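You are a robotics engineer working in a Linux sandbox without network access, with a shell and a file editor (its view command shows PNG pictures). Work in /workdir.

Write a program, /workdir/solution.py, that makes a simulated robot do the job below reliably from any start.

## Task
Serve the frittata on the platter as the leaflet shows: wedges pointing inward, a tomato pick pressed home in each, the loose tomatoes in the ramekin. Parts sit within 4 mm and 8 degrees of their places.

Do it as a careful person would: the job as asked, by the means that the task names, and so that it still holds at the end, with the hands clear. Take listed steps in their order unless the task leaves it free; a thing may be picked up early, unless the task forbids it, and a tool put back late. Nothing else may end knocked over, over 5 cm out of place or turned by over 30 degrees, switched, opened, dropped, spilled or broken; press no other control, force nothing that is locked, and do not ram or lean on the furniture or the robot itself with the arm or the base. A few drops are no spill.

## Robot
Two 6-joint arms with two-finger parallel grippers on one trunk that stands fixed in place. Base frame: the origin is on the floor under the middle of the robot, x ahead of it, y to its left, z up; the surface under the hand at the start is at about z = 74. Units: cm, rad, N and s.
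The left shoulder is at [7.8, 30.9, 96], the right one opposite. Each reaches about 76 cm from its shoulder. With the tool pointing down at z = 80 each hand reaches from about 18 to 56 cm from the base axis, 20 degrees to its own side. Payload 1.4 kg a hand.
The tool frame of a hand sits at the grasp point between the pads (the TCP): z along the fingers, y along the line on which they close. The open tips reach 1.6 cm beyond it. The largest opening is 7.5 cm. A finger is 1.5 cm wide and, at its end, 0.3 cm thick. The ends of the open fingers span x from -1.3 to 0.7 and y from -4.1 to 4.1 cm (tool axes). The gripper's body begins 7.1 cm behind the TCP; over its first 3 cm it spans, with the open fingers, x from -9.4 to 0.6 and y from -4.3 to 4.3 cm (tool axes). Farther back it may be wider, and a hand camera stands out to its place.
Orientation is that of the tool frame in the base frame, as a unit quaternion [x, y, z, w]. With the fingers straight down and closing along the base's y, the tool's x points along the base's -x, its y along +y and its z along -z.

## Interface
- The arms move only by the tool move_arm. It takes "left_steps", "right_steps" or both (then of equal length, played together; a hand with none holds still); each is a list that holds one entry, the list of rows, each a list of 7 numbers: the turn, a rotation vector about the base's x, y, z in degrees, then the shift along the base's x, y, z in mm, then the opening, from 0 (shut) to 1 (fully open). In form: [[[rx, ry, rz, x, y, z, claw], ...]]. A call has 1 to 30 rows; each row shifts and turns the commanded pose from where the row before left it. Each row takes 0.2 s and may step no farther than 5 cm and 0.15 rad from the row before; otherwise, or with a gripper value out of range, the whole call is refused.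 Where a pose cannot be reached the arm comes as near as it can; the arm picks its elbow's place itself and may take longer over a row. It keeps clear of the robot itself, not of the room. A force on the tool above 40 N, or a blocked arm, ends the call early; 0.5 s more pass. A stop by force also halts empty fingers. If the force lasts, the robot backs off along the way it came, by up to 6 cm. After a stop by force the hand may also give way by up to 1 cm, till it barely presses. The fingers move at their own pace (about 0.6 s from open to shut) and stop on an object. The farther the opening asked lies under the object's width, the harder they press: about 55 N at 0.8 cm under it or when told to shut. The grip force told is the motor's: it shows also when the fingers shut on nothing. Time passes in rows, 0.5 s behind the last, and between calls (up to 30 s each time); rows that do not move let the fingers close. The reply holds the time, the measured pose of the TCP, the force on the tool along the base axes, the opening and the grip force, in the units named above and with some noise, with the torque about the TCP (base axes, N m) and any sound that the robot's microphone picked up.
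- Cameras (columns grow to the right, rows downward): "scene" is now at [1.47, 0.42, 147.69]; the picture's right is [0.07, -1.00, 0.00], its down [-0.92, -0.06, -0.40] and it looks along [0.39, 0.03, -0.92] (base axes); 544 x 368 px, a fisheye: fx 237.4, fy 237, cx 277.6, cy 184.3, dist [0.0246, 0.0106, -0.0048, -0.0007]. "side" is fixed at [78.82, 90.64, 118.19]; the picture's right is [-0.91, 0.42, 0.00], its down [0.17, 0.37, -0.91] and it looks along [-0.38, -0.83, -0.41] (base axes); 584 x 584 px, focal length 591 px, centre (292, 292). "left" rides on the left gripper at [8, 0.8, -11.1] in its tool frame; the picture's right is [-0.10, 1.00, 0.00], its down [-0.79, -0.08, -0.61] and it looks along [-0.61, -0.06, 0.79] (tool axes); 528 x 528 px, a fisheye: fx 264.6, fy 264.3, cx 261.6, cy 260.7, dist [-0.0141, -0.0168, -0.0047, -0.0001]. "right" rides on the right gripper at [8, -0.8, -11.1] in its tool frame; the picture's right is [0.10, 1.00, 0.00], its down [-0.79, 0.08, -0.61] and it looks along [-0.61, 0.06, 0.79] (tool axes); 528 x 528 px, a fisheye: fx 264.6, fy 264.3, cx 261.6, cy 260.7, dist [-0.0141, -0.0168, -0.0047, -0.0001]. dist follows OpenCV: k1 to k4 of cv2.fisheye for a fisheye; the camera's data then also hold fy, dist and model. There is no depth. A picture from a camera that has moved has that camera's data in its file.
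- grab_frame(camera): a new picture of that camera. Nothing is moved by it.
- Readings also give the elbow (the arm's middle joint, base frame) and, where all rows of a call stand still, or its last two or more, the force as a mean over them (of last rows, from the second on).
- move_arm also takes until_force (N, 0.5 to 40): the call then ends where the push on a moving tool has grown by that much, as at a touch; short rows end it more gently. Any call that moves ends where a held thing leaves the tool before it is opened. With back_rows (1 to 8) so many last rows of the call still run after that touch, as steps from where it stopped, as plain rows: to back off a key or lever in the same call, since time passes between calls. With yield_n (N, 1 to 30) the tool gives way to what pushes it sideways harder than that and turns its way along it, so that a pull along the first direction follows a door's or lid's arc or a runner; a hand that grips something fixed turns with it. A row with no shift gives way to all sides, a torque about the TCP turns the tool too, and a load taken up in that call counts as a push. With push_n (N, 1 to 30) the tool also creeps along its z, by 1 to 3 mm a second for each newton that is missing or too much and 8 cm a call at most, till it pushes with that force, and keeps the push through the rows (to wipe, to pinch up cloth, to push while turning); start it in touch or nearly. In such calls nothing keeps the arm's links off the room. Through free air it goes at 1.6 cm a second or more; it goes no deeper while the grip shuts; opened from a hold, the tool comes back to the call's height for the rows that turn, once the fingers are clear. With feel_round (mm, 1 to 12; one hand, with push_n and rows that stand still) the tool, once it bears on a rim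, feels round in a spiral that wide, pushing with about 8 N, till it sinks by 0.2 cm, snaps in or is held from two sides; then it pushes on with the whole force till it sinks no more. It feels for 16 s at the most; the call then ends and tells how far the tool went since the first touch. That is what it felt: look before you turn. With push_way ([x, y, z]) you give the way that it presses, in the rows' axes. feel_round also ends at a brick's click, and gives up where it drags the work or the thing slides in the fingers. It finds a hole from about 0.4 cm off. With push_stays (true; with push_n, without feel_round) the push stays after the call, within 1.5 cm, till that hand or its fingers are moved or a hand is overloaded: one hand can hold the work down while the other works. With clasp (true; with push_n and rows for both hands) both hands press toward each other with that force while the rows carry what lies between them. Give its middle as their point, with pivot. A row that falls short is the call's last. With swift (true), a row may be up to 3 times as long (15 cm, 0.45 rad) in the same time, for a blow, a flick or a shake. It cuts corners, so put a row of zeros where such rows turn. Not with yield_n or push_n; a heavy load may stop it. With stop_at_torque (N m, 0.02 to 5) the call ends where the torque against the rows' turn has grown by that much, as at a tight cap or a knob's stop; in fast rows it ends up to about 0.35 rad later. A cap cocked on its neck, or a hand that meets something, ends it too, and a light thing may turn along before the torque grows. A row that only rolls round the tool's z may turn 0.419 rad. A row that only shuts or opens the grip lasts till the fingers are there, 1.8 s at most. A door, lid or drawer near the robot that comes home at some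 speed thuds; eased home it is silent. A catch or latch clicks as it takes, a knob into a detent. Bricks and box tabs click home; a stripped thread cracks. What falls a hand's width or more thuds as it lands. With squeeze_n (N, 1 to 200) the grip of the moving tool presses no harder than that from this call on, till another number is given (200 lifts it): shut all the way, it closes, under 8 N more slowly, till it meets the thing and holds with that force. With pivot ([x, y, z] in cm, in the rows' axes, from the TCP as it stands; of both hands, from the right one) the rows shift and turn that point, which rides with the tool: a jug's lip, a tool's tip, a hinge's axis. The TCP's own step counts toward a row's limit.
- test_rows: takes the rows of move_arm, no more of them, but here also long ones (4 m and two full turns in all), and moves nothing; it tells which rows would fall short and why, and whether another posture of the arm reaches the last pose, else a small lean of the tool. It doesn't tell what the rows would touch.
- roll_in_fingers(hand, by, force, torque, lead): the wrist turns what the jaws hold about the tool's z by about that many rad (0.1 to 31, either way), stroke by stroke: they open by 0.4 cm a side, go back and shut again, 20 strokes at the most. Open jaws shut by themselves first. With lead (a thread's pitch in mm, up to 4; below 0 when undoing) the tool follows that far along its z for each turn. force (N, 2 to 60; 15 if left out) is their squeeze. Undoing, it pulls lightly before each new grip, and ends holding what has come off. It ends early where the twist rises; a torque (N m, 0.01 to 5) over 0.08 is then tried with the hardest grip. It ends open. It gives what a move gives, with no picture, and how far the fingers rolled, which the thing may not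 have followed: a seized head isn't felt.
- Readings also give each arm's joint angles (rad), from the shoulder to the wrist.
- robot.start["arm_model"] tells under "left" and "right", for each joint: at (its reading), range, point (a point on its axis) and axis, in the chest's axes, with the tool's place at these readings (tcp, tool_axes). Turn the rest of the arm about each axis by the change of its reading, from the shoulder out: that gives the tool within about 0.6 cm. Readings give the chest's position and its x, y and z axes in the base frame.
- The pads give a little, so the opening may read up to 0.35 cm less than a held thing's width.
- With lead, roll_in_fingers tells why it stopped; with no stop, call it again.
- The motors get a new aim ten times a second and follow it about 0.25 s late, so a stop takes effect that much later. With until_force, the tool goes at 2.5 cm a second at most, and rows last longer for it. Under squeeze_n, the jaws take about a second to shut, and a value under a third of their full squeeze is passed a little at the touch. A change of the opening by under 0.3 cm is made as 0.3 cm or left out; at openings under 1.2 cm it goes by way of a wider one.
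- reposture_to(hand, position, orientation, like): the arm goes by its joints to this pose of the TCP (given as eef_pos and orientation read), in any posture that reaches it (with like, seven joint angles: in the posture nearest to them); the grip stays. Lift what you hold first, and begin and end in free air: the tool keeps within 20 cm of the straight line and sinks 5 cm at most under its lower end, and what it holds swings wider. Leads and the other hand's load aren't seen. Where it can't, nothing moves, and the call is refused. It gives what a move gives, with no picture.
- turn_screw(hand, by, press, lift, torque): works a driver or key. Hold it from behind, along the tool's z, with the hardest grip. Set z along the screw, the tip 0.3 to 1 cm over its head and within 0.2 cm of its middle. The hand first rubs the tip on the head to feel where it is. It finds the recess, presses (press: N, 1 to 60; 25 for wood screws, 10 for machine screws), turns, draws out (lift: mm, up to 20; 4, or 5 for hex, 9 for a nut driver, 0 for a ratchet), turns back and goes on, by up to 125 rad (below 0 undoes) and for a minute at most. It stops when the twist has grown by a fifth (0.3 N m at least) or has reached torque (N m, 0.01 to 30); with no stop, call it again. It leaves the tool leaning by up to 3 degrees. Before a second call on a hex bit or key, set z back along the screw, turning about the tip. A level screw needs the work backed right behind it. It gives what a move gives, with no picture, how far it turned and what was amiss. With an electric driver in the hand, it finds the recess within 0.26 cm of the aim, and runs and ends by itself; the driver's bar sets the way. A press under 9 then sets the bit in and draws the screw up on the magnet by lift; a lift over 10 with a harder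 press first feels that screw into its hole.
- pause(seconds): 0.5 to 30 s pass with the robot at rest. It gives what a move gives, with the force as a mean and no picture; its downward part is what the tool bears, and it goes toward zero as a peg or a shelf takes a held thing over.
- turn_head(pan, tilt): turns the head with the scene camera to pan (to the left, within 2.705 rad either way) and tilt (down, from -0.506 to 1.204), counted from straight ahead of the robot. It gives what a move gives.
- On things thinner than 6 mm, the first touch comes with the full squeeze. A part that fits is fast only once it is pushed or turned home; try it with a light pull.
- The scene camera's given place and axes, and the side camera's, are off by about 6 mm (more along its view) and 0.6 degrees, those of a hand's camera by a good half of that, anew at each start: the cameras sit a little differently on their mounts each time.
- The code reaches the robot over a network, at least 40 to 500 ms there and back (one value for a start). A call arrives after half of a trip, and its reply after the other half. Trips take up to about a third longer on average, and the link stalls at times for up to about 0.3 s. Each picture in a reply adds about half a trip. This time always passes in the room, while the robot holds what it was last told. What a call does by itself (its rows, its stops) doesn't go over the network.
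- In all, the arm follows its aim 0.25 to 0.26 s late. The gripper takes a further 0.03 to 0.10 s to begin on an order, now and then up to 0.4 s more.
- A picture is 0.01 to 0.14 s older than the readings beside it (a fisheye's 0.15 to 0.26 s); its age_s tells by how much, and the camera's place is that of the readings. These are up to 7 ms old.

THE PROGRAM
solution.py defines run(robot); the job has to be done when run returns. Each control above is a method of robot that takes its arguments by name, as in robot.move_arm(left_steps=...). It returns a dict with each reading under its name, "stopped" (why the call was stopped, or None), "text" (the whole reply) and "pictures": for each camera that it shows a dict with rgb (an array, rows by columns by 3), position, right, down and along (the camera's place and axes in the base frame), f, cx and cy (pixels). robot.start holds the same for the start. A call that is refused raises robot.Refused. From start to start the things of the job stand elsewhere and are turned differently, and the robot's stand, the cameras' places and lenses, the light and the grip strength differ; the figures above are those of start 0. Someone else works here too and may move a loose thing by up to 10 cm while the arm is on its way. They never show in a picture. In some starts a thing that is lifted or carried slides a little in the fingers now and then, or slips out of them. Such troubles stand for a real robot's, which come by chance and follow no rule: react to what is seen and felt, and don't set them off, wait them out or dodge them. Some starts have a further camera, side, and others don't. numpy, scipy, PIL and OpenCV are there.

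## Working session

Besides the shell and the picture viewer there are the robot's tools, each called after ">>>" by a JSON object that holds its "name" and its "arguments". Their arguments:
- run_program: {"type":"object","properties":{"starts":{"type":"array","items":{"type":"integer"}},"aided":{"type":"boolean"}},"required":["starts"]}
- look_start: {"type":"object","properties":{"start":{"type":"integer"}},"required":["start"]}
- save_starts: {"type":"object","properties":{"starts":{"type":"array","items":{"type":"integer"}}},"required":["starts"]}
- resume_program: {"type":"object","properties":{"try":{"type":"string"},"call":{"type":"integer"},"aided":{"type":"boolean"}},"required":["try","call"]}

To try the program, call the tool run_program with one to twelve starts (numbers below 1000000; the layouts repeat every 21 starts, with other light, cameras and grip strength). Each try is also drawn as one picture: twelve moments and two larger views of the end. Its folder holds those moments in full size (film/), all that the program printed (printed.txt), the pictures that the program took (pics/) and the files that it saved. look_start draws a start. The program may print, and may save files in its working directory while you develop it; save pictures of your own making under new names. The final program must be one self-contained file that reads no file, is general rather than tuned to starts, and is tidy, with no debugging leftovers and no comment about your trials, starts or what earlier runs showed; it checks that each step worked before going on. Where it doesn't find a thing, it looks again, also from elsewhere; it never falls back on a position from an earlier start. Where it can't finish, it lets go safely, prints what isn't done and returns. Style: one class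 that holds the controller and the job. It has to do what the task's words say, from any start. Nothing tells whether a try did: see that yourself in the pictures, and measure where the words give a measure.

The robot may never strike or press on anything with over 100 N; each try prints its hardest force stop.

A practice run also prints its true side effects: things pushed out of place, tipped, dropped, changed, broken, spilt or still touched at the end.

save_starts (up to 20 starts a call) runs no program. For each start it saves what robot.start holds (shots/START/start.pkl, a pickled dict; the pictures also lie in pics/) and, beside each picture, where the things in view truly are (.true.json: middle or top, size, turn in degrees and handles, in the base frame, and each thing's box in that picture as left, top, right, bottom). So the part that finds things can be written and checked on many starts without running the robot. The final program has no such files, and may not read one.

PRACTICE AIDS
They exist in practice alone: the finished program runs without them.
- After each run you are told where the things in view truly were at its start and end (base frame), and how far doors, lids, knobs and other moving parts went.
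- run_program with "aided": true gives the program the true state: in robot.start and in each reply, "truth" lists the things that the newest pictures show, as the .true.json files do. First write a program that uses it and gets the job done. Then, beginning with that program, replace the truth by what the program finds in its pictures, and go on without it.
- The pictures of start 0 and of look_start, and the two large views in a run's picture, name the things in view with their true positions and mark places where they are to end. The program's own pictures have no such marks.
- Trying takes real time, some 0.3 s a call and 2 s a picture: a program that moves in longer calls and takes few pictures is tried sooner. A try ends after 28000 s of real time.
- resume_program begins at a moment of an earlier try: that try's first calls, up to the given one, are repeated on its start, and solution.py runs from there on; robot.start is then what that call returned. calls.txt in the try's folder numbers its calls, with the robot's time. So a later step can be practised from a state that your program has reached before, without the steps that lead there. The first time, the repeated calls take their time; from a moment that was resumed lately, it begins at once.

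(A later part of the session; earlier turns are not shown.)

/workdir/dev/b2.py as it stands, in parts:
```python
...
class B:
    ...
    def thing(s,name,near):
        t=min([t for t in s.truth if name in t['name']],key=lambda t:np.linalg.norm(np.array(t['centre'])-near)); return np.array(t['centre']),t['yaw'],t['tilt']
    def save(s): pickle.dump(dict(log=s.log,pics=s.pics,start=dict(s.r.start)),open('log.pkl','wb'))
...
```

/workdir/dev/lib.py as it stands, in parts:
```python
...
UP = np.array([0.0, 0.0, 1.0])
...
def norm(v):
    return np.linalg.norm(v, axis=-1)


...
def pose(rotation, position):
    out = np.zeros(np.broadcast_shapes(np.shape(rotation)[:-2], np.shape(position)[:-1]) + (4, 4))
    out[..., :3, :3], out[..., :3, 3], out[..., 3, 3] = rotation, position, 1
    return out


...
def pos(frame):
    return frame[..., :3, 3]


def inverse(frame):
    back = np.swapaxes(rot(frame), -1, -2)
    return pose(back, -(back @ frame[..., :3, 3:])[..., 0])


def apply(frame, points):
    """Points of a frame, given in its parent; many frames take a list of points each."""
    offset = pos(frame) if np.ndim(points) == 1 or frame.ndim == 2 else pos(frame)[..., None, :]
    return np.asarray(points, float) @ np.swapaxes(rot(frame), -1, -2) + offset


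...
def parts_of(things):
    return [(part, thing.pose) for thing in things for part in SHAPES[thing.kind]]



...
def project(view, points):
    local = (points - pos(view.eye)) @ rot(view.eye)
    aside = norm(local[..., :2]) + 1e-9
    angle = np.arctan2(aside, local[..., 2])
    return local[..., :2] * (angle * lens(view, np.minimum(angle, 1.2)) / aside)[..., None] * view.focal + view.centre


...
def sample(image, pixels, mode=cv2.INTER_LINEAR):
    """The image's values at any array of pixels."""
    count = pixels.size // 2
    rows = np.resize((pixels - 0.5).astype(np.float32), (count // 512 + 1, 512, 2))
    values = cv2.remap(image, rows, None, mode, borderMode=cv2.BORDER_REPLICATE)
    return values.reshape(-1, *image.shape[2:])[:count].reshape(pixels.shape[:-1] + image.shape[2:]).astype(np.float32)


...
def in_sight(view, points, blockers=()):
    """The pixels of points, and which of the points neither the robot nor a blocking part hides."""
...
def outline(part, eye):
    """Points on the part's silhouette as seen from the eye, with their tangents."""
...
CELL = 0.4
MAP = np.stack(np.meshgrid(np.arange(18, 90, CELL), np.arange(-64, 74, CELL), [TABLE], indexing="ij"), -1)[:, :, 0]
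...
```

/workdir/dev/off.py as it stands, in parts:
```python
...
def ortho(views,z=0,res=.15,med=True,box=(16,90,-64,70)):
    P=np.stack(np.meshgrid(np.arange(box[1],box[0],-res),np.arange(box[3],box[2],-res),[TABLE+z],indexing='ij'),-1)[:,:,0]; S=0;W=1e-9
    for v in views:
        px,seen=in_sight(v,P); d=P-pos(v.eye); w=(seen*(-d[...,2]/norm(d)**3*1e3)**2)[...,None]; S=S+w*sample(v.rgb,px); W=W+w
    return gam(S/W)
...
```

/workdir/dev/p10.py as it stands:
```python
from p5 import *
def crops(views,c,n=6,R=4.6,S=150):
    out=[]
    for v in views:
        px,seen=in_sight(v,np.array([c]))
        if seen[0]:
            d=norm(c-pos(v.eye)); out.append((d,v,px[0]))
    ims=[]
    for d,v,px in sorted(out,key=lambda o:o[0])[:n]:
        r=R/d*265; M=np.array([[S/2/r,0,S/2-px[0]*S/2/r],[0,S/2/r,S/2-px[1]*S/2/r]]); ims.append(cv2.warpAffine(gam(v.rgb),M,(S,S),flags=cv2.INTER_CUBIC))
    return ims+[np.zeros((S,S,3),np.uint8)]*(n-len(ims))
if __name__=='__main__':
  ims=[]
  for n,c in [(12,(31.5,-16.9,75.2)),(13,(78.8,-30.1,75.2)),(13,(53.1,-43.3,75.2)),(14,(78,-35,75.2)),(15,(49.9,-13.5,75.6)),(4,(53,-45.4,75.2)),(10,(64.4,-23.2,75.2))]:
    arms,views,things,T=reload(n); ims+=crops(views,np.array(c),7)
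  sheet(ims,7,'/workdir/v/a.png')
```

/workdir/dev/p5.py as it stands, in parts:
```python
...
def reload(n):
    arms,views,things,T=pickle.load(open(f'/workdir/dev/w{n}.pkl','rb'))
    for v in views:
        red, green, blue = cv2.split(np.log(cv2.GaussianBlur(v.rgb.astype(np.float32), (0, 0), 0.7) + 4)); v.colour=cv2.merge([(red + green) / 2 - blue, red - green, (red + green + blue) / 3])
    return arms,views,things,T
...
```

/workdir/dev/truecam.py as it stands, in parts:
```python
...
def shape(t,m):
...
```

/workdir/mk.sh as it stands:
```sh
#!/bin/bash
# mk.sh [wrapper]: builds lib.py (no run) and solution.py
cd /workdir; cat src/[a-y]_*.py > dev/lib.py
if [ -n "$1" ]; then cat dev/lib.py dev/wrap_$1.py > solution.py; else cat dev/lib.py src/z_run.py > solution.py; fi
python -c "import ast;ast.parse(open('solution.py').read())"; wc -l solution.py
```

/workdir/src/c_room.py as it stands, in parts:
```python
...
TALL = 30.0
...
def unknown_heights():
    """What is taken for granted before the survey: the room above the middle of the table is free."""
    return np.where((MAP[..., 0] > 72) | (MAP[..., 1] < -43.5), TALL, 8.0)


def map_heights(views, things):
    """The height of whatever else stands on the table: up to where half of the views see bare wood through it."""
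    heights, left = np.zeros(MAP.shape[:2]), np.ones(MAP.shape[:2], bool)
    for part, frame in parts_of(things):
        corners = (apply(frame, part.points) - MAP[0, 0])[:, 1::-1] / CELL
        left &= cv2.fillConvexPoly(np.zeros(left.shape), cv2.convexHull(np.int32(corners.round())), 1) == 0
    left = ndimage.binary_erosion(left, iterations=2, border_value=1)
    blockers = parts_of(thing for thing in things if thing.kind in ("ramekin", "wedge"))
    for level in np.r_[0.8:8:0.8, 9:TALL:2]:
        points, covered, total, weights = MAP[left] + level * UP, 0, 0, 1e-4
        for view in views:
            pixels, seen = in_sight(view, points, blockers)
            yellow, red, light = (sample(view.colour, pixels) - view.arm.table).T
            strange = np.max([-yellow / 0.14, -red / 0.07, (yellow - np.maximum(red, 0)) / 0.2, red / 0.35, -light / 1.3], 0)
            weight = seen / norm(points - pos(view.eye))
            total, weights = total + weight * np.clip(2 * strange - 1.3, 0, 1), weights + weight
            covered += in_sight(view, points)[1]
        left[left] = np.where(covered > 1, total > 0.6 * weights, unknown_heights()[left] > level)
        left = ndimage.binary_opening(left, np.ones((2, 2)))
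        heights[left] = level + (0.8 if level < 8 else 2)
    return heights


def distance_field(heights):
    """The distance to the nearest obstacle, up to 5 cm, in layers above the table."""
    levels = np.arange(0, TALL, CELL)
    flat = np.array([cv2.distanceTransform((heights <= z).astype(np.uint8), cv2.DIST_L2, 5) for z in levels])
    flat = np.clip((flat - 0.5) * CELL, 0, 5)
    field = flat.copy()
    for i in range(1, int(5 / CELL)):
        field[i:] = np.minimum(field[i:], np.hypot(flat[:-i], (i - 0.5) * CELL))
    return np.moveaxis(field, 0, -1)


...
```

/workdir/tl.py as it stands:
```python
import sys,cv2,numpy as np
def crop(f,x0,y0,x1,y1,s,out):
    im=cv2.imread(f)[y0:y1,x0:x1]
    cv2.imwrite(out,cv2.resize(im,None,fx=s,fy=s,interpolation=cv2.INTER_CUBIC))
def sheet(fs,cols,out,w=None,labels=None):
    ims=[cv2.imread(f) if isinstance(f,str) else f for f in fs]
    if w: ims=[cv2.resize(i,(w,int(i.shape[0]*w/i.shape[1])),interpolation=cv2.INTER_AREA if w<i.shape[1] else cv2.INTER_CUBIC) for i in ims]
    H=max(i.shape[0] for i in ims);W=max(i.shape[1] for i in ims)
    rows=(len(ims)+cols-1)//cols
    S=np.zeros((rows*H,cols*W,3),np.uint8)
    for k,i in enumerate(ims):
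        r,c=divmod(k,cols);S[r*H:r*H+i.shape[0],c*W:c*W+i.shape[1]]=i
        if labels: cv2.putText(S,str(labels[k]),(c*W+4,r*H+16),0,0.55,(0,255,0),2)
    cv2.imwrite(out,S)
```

View /workdir/v/a.png

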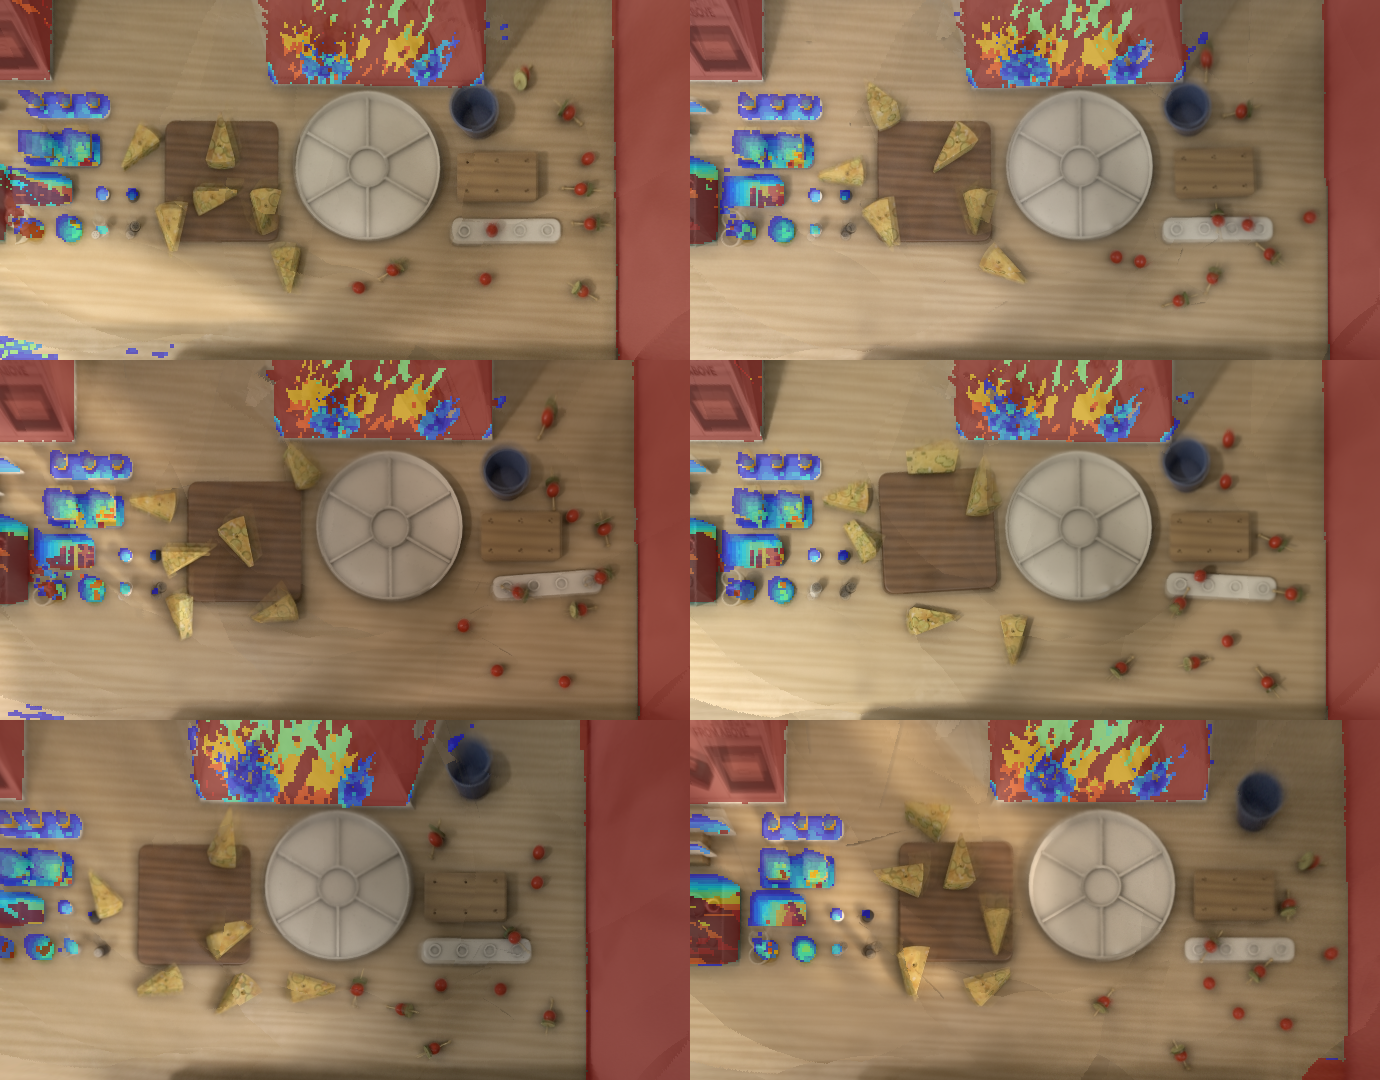

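```bash
cd /workdir/dev; cat > p9.py <<'E'
from p10 import *
ims=[]
for n in (0,16,4,19):
    arms,views,things,T=reload(n); y0=things[0].pose[1,3]
    H=None
    c=np.array([44.3,y0+45.9,76.]); ims+=crops(views,c,7,R=5,S=180)
    for z in (.8,2,3.5,4.5):
        best=None
        P=np.stack(np.meshgrid(np.arange(42,47,.2),np.arange(y0+44,y0+48,.2),[74+z],indexing='ij'),-1).reshape(-1,3); C=[];W=[]
        for v in views:
            px,seen=in_sight(v,P); C.append(sample(v.colour,px)-v.arm.table); W.append(seen/norm(P-pos(v.eye))**2)
        C=np.array(C);W=np.array(W); m=(C*W[...,None]).sum(0)/W.sum(0)[:,None]; i=m[:,2].argmin(); o=np.argsort(-W[:,i])[:6]
        print(n,z,P[i]-[0,y0,74],m[i],'y',C[o,i,0],'r',C[o,i,1],'b',C[o,i,2])
sheet(ims,7,'/workdir/v/a.png')
E
python p9.py
```

```text
0 0.8 [43.8 46.6  0.8] [ 0.1   0.01 -0.82] y [ 0.04  0.24 -0.07 -0.02  0.3   0.51] r [ 0.03  0.06 -0.03 -0.03  0.06  0.08] b [-0.82 -1.29 -0.95 -1.31  0.07 -0.1 ]
0 2 [44.4 46.2  2. ] [ 0.05  0.   -0.82] y [-0.29  0.07  0.38  0.08  0.07  0.35] r [-0.14  0.02  0.12  0.05  0.06  0.05] b [-0.41 -1.   -1.46 -0.96 -1.29  0.1 ]
0 3.5 [43.6 46.   3.5] [ 0.09  0.04 -0.82] y [ 0.13 -0.06  0.16  0.17 -0.01  0.04] r [ 0.07 -0.02  0.05  0.06 -0.01 -0.01] b [-1.01 -0.44 -0.99 -1.   -0.49 -0.33]
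0 4.5 [44.4 45.8  4.5] [ 0.09  0.02 -0.48] y [ 0.11  0.13  0.36 -0.04  0.03 -0.53] r [ 0.03  0.04  0.12 -0.01  0.01 -0.26] b [-0.39 -0.95 -1.36  0.21 -0.07  0.3 ]
16 0.8 [43.6 46.   0.8] [ 0.09  0.02 -1.11] y [-0.11  0.13  0.04  0.21  0.27  0.34] r [-0.04  0.03  0.02  0.04  0.1   0.09] b [-0.91 -1.06 -0.87 -1.69 -1.54 -1.5 ]
16 2 [44.  45.8  2. ] [ 0.01 -0.   -0.88] y [-0.28  0.15  0.08 -0.01  0.14  0.17] r [-0.13  0.06  0.03 -0.    0.03  0.06] b [-0.31 -1.45 -0.71 -0.63 -1.32 -1.26]
16 3.5 [43.8 45.8  3.5] [-0.02 -0.01 -0.72] y [-0.18  0.18 -0.01 -0.02  0.05 -0.03] r [-0.07  0.07 -0.   -0.    0.03 -0.02] b [-0.32 -1.51 -0.52 -0.64 -0.86 -0.82]
16 4.5 [43.  47.8  4.5] [-0.08 -0.04 -0.43] y [-0.12 -0.04 -0.06 -0.06  0.01 -0.17] r [-0.05 -0.02 -0.02 -0.03 -0.01 -0.08] b [-0.97  0.26  0.06 -1.09 -0.46 -0.  ]
4 0.8 [43.8 47.2  0.8] [ 0.08  0.02 -0.8 ] y [ 0.02  0.1  -0.03  0.04  0.37  0.33] r [ 0.01  0.05  0.01  0.05  0.06 -0.06] b [-0.95 -0.96 -0.9  -1.37 -0.39  0.46]
4 2 [44.  47.4  2. ] [ 0.03  0.04 -0.9 ] y [-0.    0.08  0.02  0.1  -0.13  0.21] r [ 0.03  0.05  0.04  0.07 -0.02  0.07] b [-0.96 -0.9  -0.85 -1.35 -0.75 -0.41]
4 3.5 [44.4 47.6  3.5] [ 0.07  0.04 -0.72] y [ 0.13  0.08  0.23  0.13  0.1  -0.34] r [ 0.07  0.05  0.12  0.06  0.06 -0.15] b [-1.24 -0.91 -1.15 -0.4  -0.42  0.29]
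4 4.5 [44.6 47.6  4.5] [ 0.02  0.01 -0.35] y [ 0.17 -0.08  0.16  0.    0.05 -0.14] r [ 0.07 -0.02  0.07  0.    0.02 -0.05] b [-0.74 -0.48 -0.88  0.35  0.24 -0.08]
19 0.8 [44.4 46.8  0.8] [-0.1  -0.01 -0.78] y [ 0.01 -0.16 -0.16 -0.19 -0.1  -0.05] r [ 0.04 -0.03 -0.05 -0.07 -0.05 -0.03] b [-0.85 -0.77 -0.81 -0.59 -0.67 -0.75]
19 2 [44.6 46.4  2. ] [-0.08 -0.01 -0.73] y [ 0.02 -0.14 -0.15 -0.09 -0.1  -0.07] r [ 0.04 -0.04 -0.04 -0.04 -0.02 -0.03] b [-0.84 -0.71 -0.72 -0.63 -0.69 -0.78]
19 3.5 [43.6 46.   3.5] [-0.12 -0.03 -0.37] y [-0.11 -0.15 -0.02 -0.27 -0.2  -0.27] r [-0.03 -0.04  0.01 -0.12 -0.1  -0.11] b [-0.02 -0.72 -0.61 -0.17  0.06 -0.06]
19 4.5 [42.  45.8  4.5] [-0.08 -0.03 -0.1 ] y [-0.02 -0.14 -0.05 -0.04 -0.27 -0.09] r [-0.02 -0.03  0.   -0.02 -0.16 -0.06] b [ 0.45 -0.77 -0.66  0.33  0.77  0.67]
```

View /workdir/v/a.png

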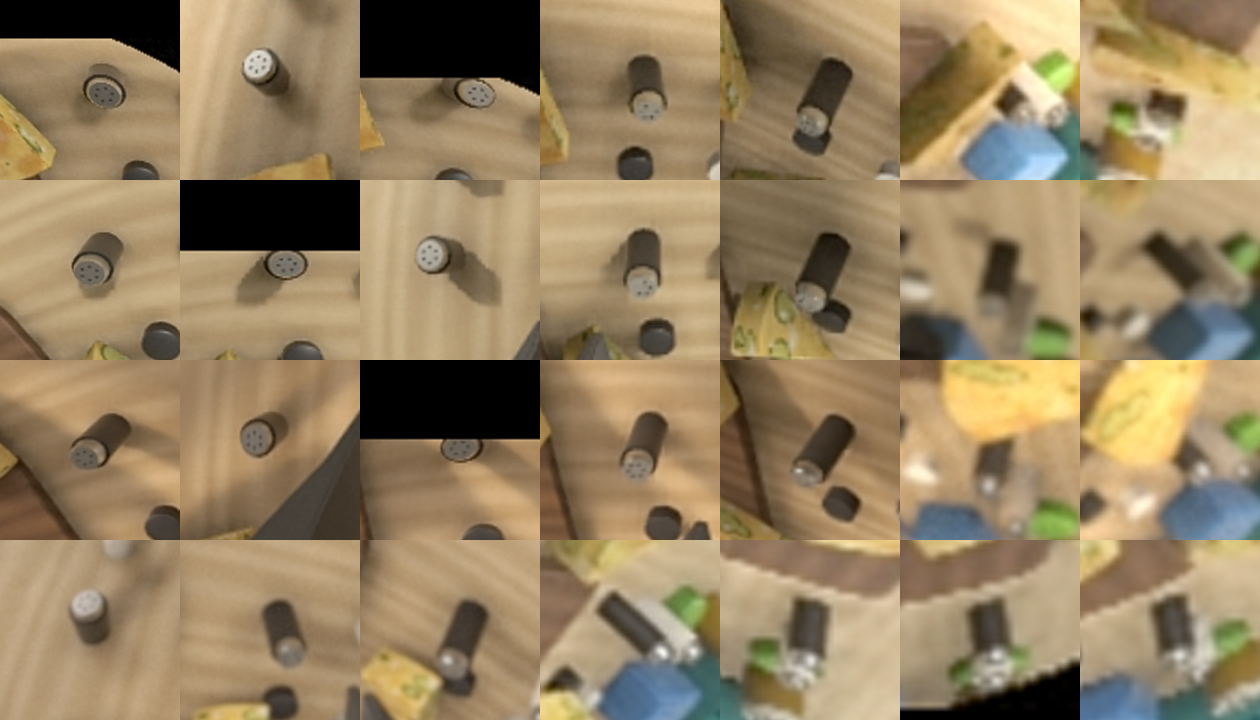

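```bash
cd /workdir; python - <<'E'
p='/workdir/src/c_room.py'; s=open(p).read()
a=s.index('def map_heights('); b=s.index('def distance_field(')
s=s[:a]+'''def strangeness(view):
    """For each pixel, from 0 to 1: how unlike wood its colour is, and the same with dark patches counted in."""
    yellow, red, light = np.moveaxis(view.colour - view.arm.table, -1, 0)
    coloured = np.max([-yellow / 0.14, -red / 0.07, (yellow - np.maximum(red, 0)) / 0.2, red / 0.35], 0)
    dark = cv2.morphologyEx(light, cv2.MORPH_BLACKHAT, np.ones((35, 35))) / 0.4
    return np.clip(2 * np.dstack([coloured, np.maximum(coloured, dark)]) - 1.3, 0, 1)


def map_heights(views, things):
    """The height of whatever else stands on the table: up to where many views see bare wood through it."""
    heights, left = np.zeros(MAP.shape[:2] + (2,)), np.ones(MAP.shape[:2], bool)
    for part, frame in parts_of(things):
        corners = (apply(frame, part.points) - MAP[0, 0])[:, 1::-1] / CELL
        left &= cv2.fillConvexPoly(np.zeros(left.shape), cv2.convexHull(np.int32(corners.round())), 1) == 0
    left = np.dstack([ndimage.binary_erosion(left, iterations=2, border_value=1)] * 2)
    blockers = parts_of(thing for thing in things if thing.kind in ("ramekin", "wedge"))
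    images = [strangeness(view) for view in views]
    for level in np.r_[0.8:8:0.8, 9:TALL:2]:
        cells = left[..., 1].copy()
        points, covered, total, weights = MAP[cells] + level * UP, 0, 0, 1e-4
        for view, image in zip(views, images):
            pixels, seen = in_sight(view, points, blockers)
            weight = (seen / norm(points - pos(view.eye)))[:, None]
            total, weights = total + weight * sample(image, pixels), weights + weight
            covered += in_sight(view, points)[1][:, None]
        left[cells] &= np.where(covered > 1, total > 0.6 * weights, unknown_heights()[cells][:, None] > level)
        left = ndimage.binary_opening(left, np.ones((2, 2, 1)))
        heights[left] = level + (0.8 if level < 8 else 2)
    # What is merely dark and flat is a shadow.
    return np.where(heights[..., 1] > 3.5, heights[..., 1], heights[..., 0])


'''+s[b:]
open(p,'w').write(s)
E
./mk.sh survey; cd dev; cat > p9.py <<'E'
from p5 import *
ims=[]
for n in map(int,sys.argv[1:]):
    arms,views,things,T=reload(n); pl=things[0]
    H=map_heights(views,things); np.save(f'h{n}.npy',H)
    im=ortho(views,1,.3,box=(18,90,-64,74)); h=cv2.resize(H[::-1,::-1],im.shape[1::-1],interpolation=0); col=cv2.applyColorMap(np.uint8(np.clip(h/10,0,1)*255),cv2.COLORMAP_JET); im[h>0]=(im[h>0]*.2+col[h>0]*.8); cv2.imwrite(f'/tmp/h{n}.png',im)
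E
(OMP_NUM_THREADS=1 python p9.py 0 1 2 3 4 5 6 7 8 9 &  OMP_NUM_THREADS=1 python p9.py 10 11 12 13 14 15 16 17 18 19; wait); cd ..; python -c "
from tl import sheet
sheet(['/tmp/h%d.png'%n for n in range(20)],4,'v/a.png',labels=range(20))"
```

```text
1006 solution.py
```

View /workdir/v/a.png

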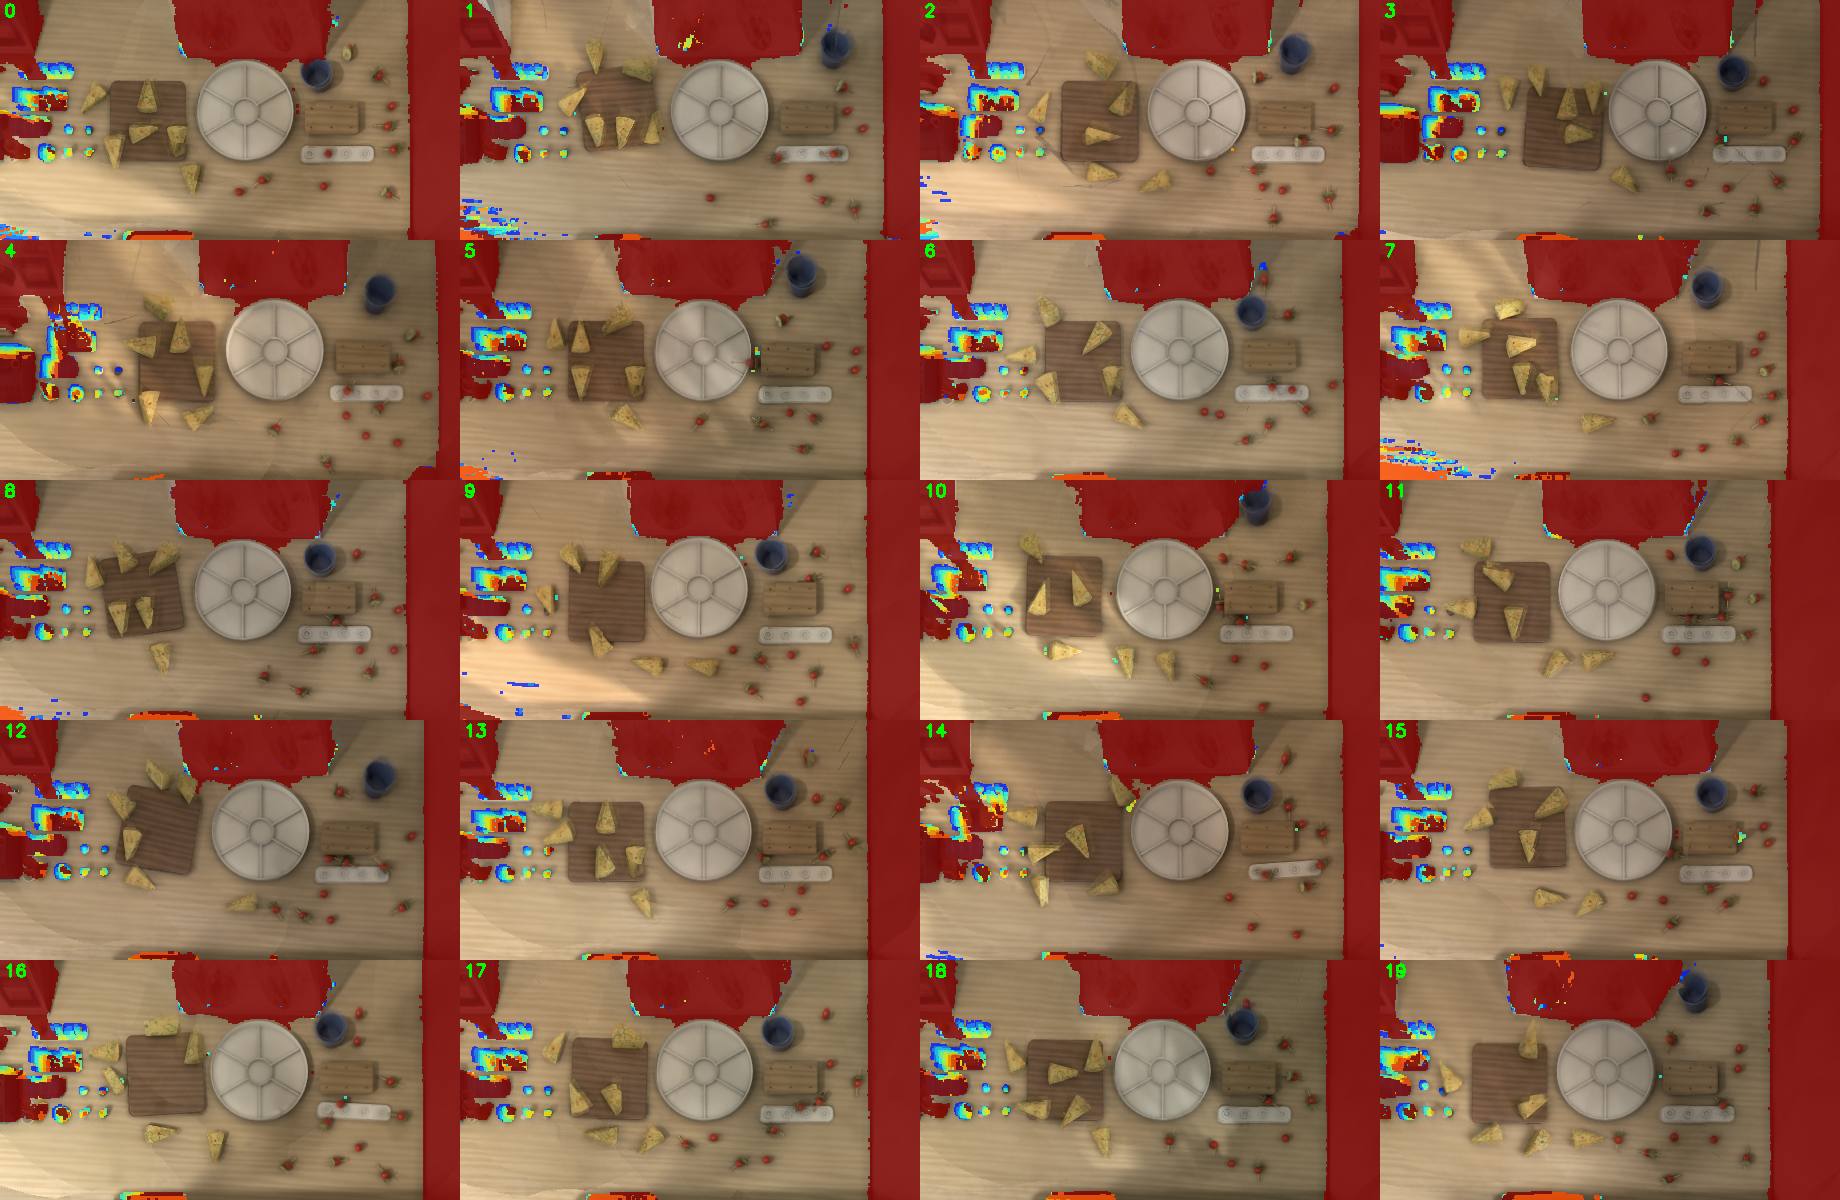

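```bash
cd /workdir; python - <<'E'
p='/workdir/src/c_room.py'; s=open(p).read()
s=s.replace('''def strangeness(view):''','def strangeness(view, things):').replace('''    return np.clip(2 * np.dstack([coloured, np.maximum(coloured, dark)]) - 1.3, 0, 1)
''','''    known = np.zeros(light.shape, np.uint8)
    for part, frame in parts_of(things):
        cv2.fillPoly(known, [np.int32(project(view, apply(frame, outline(part, apply(inverse(frame), pos(view.eye)))[0])))], 1)
    return np.clip(2 * np.dstack([coloured, np.maximum(coloured, dark)]) - 1.3, 0, 1) * (1 - cv2.dilate(known, np.ones((5, 5))))[..., None]
''').replace('strangeness(view) for','strangeness(view, things) for')
open(p,'w').write(s)
E
./mk.sh survey; cd dev; (OMP_NUM_THREADS=1 python p9.py 0 1 2 3 4 5 6 7 8 9 &  OMP_NUM_THREADS=1 python p9.py 10 11 12 13 14 15 16 17 18 19; wait); cd ..; python -c "
from tl import sheet
sheet(['/tmp/h%d.png'%n for n in range(20)],4,'v/a.png',labels=range(20))"
```

```text
1009 solution.py
```

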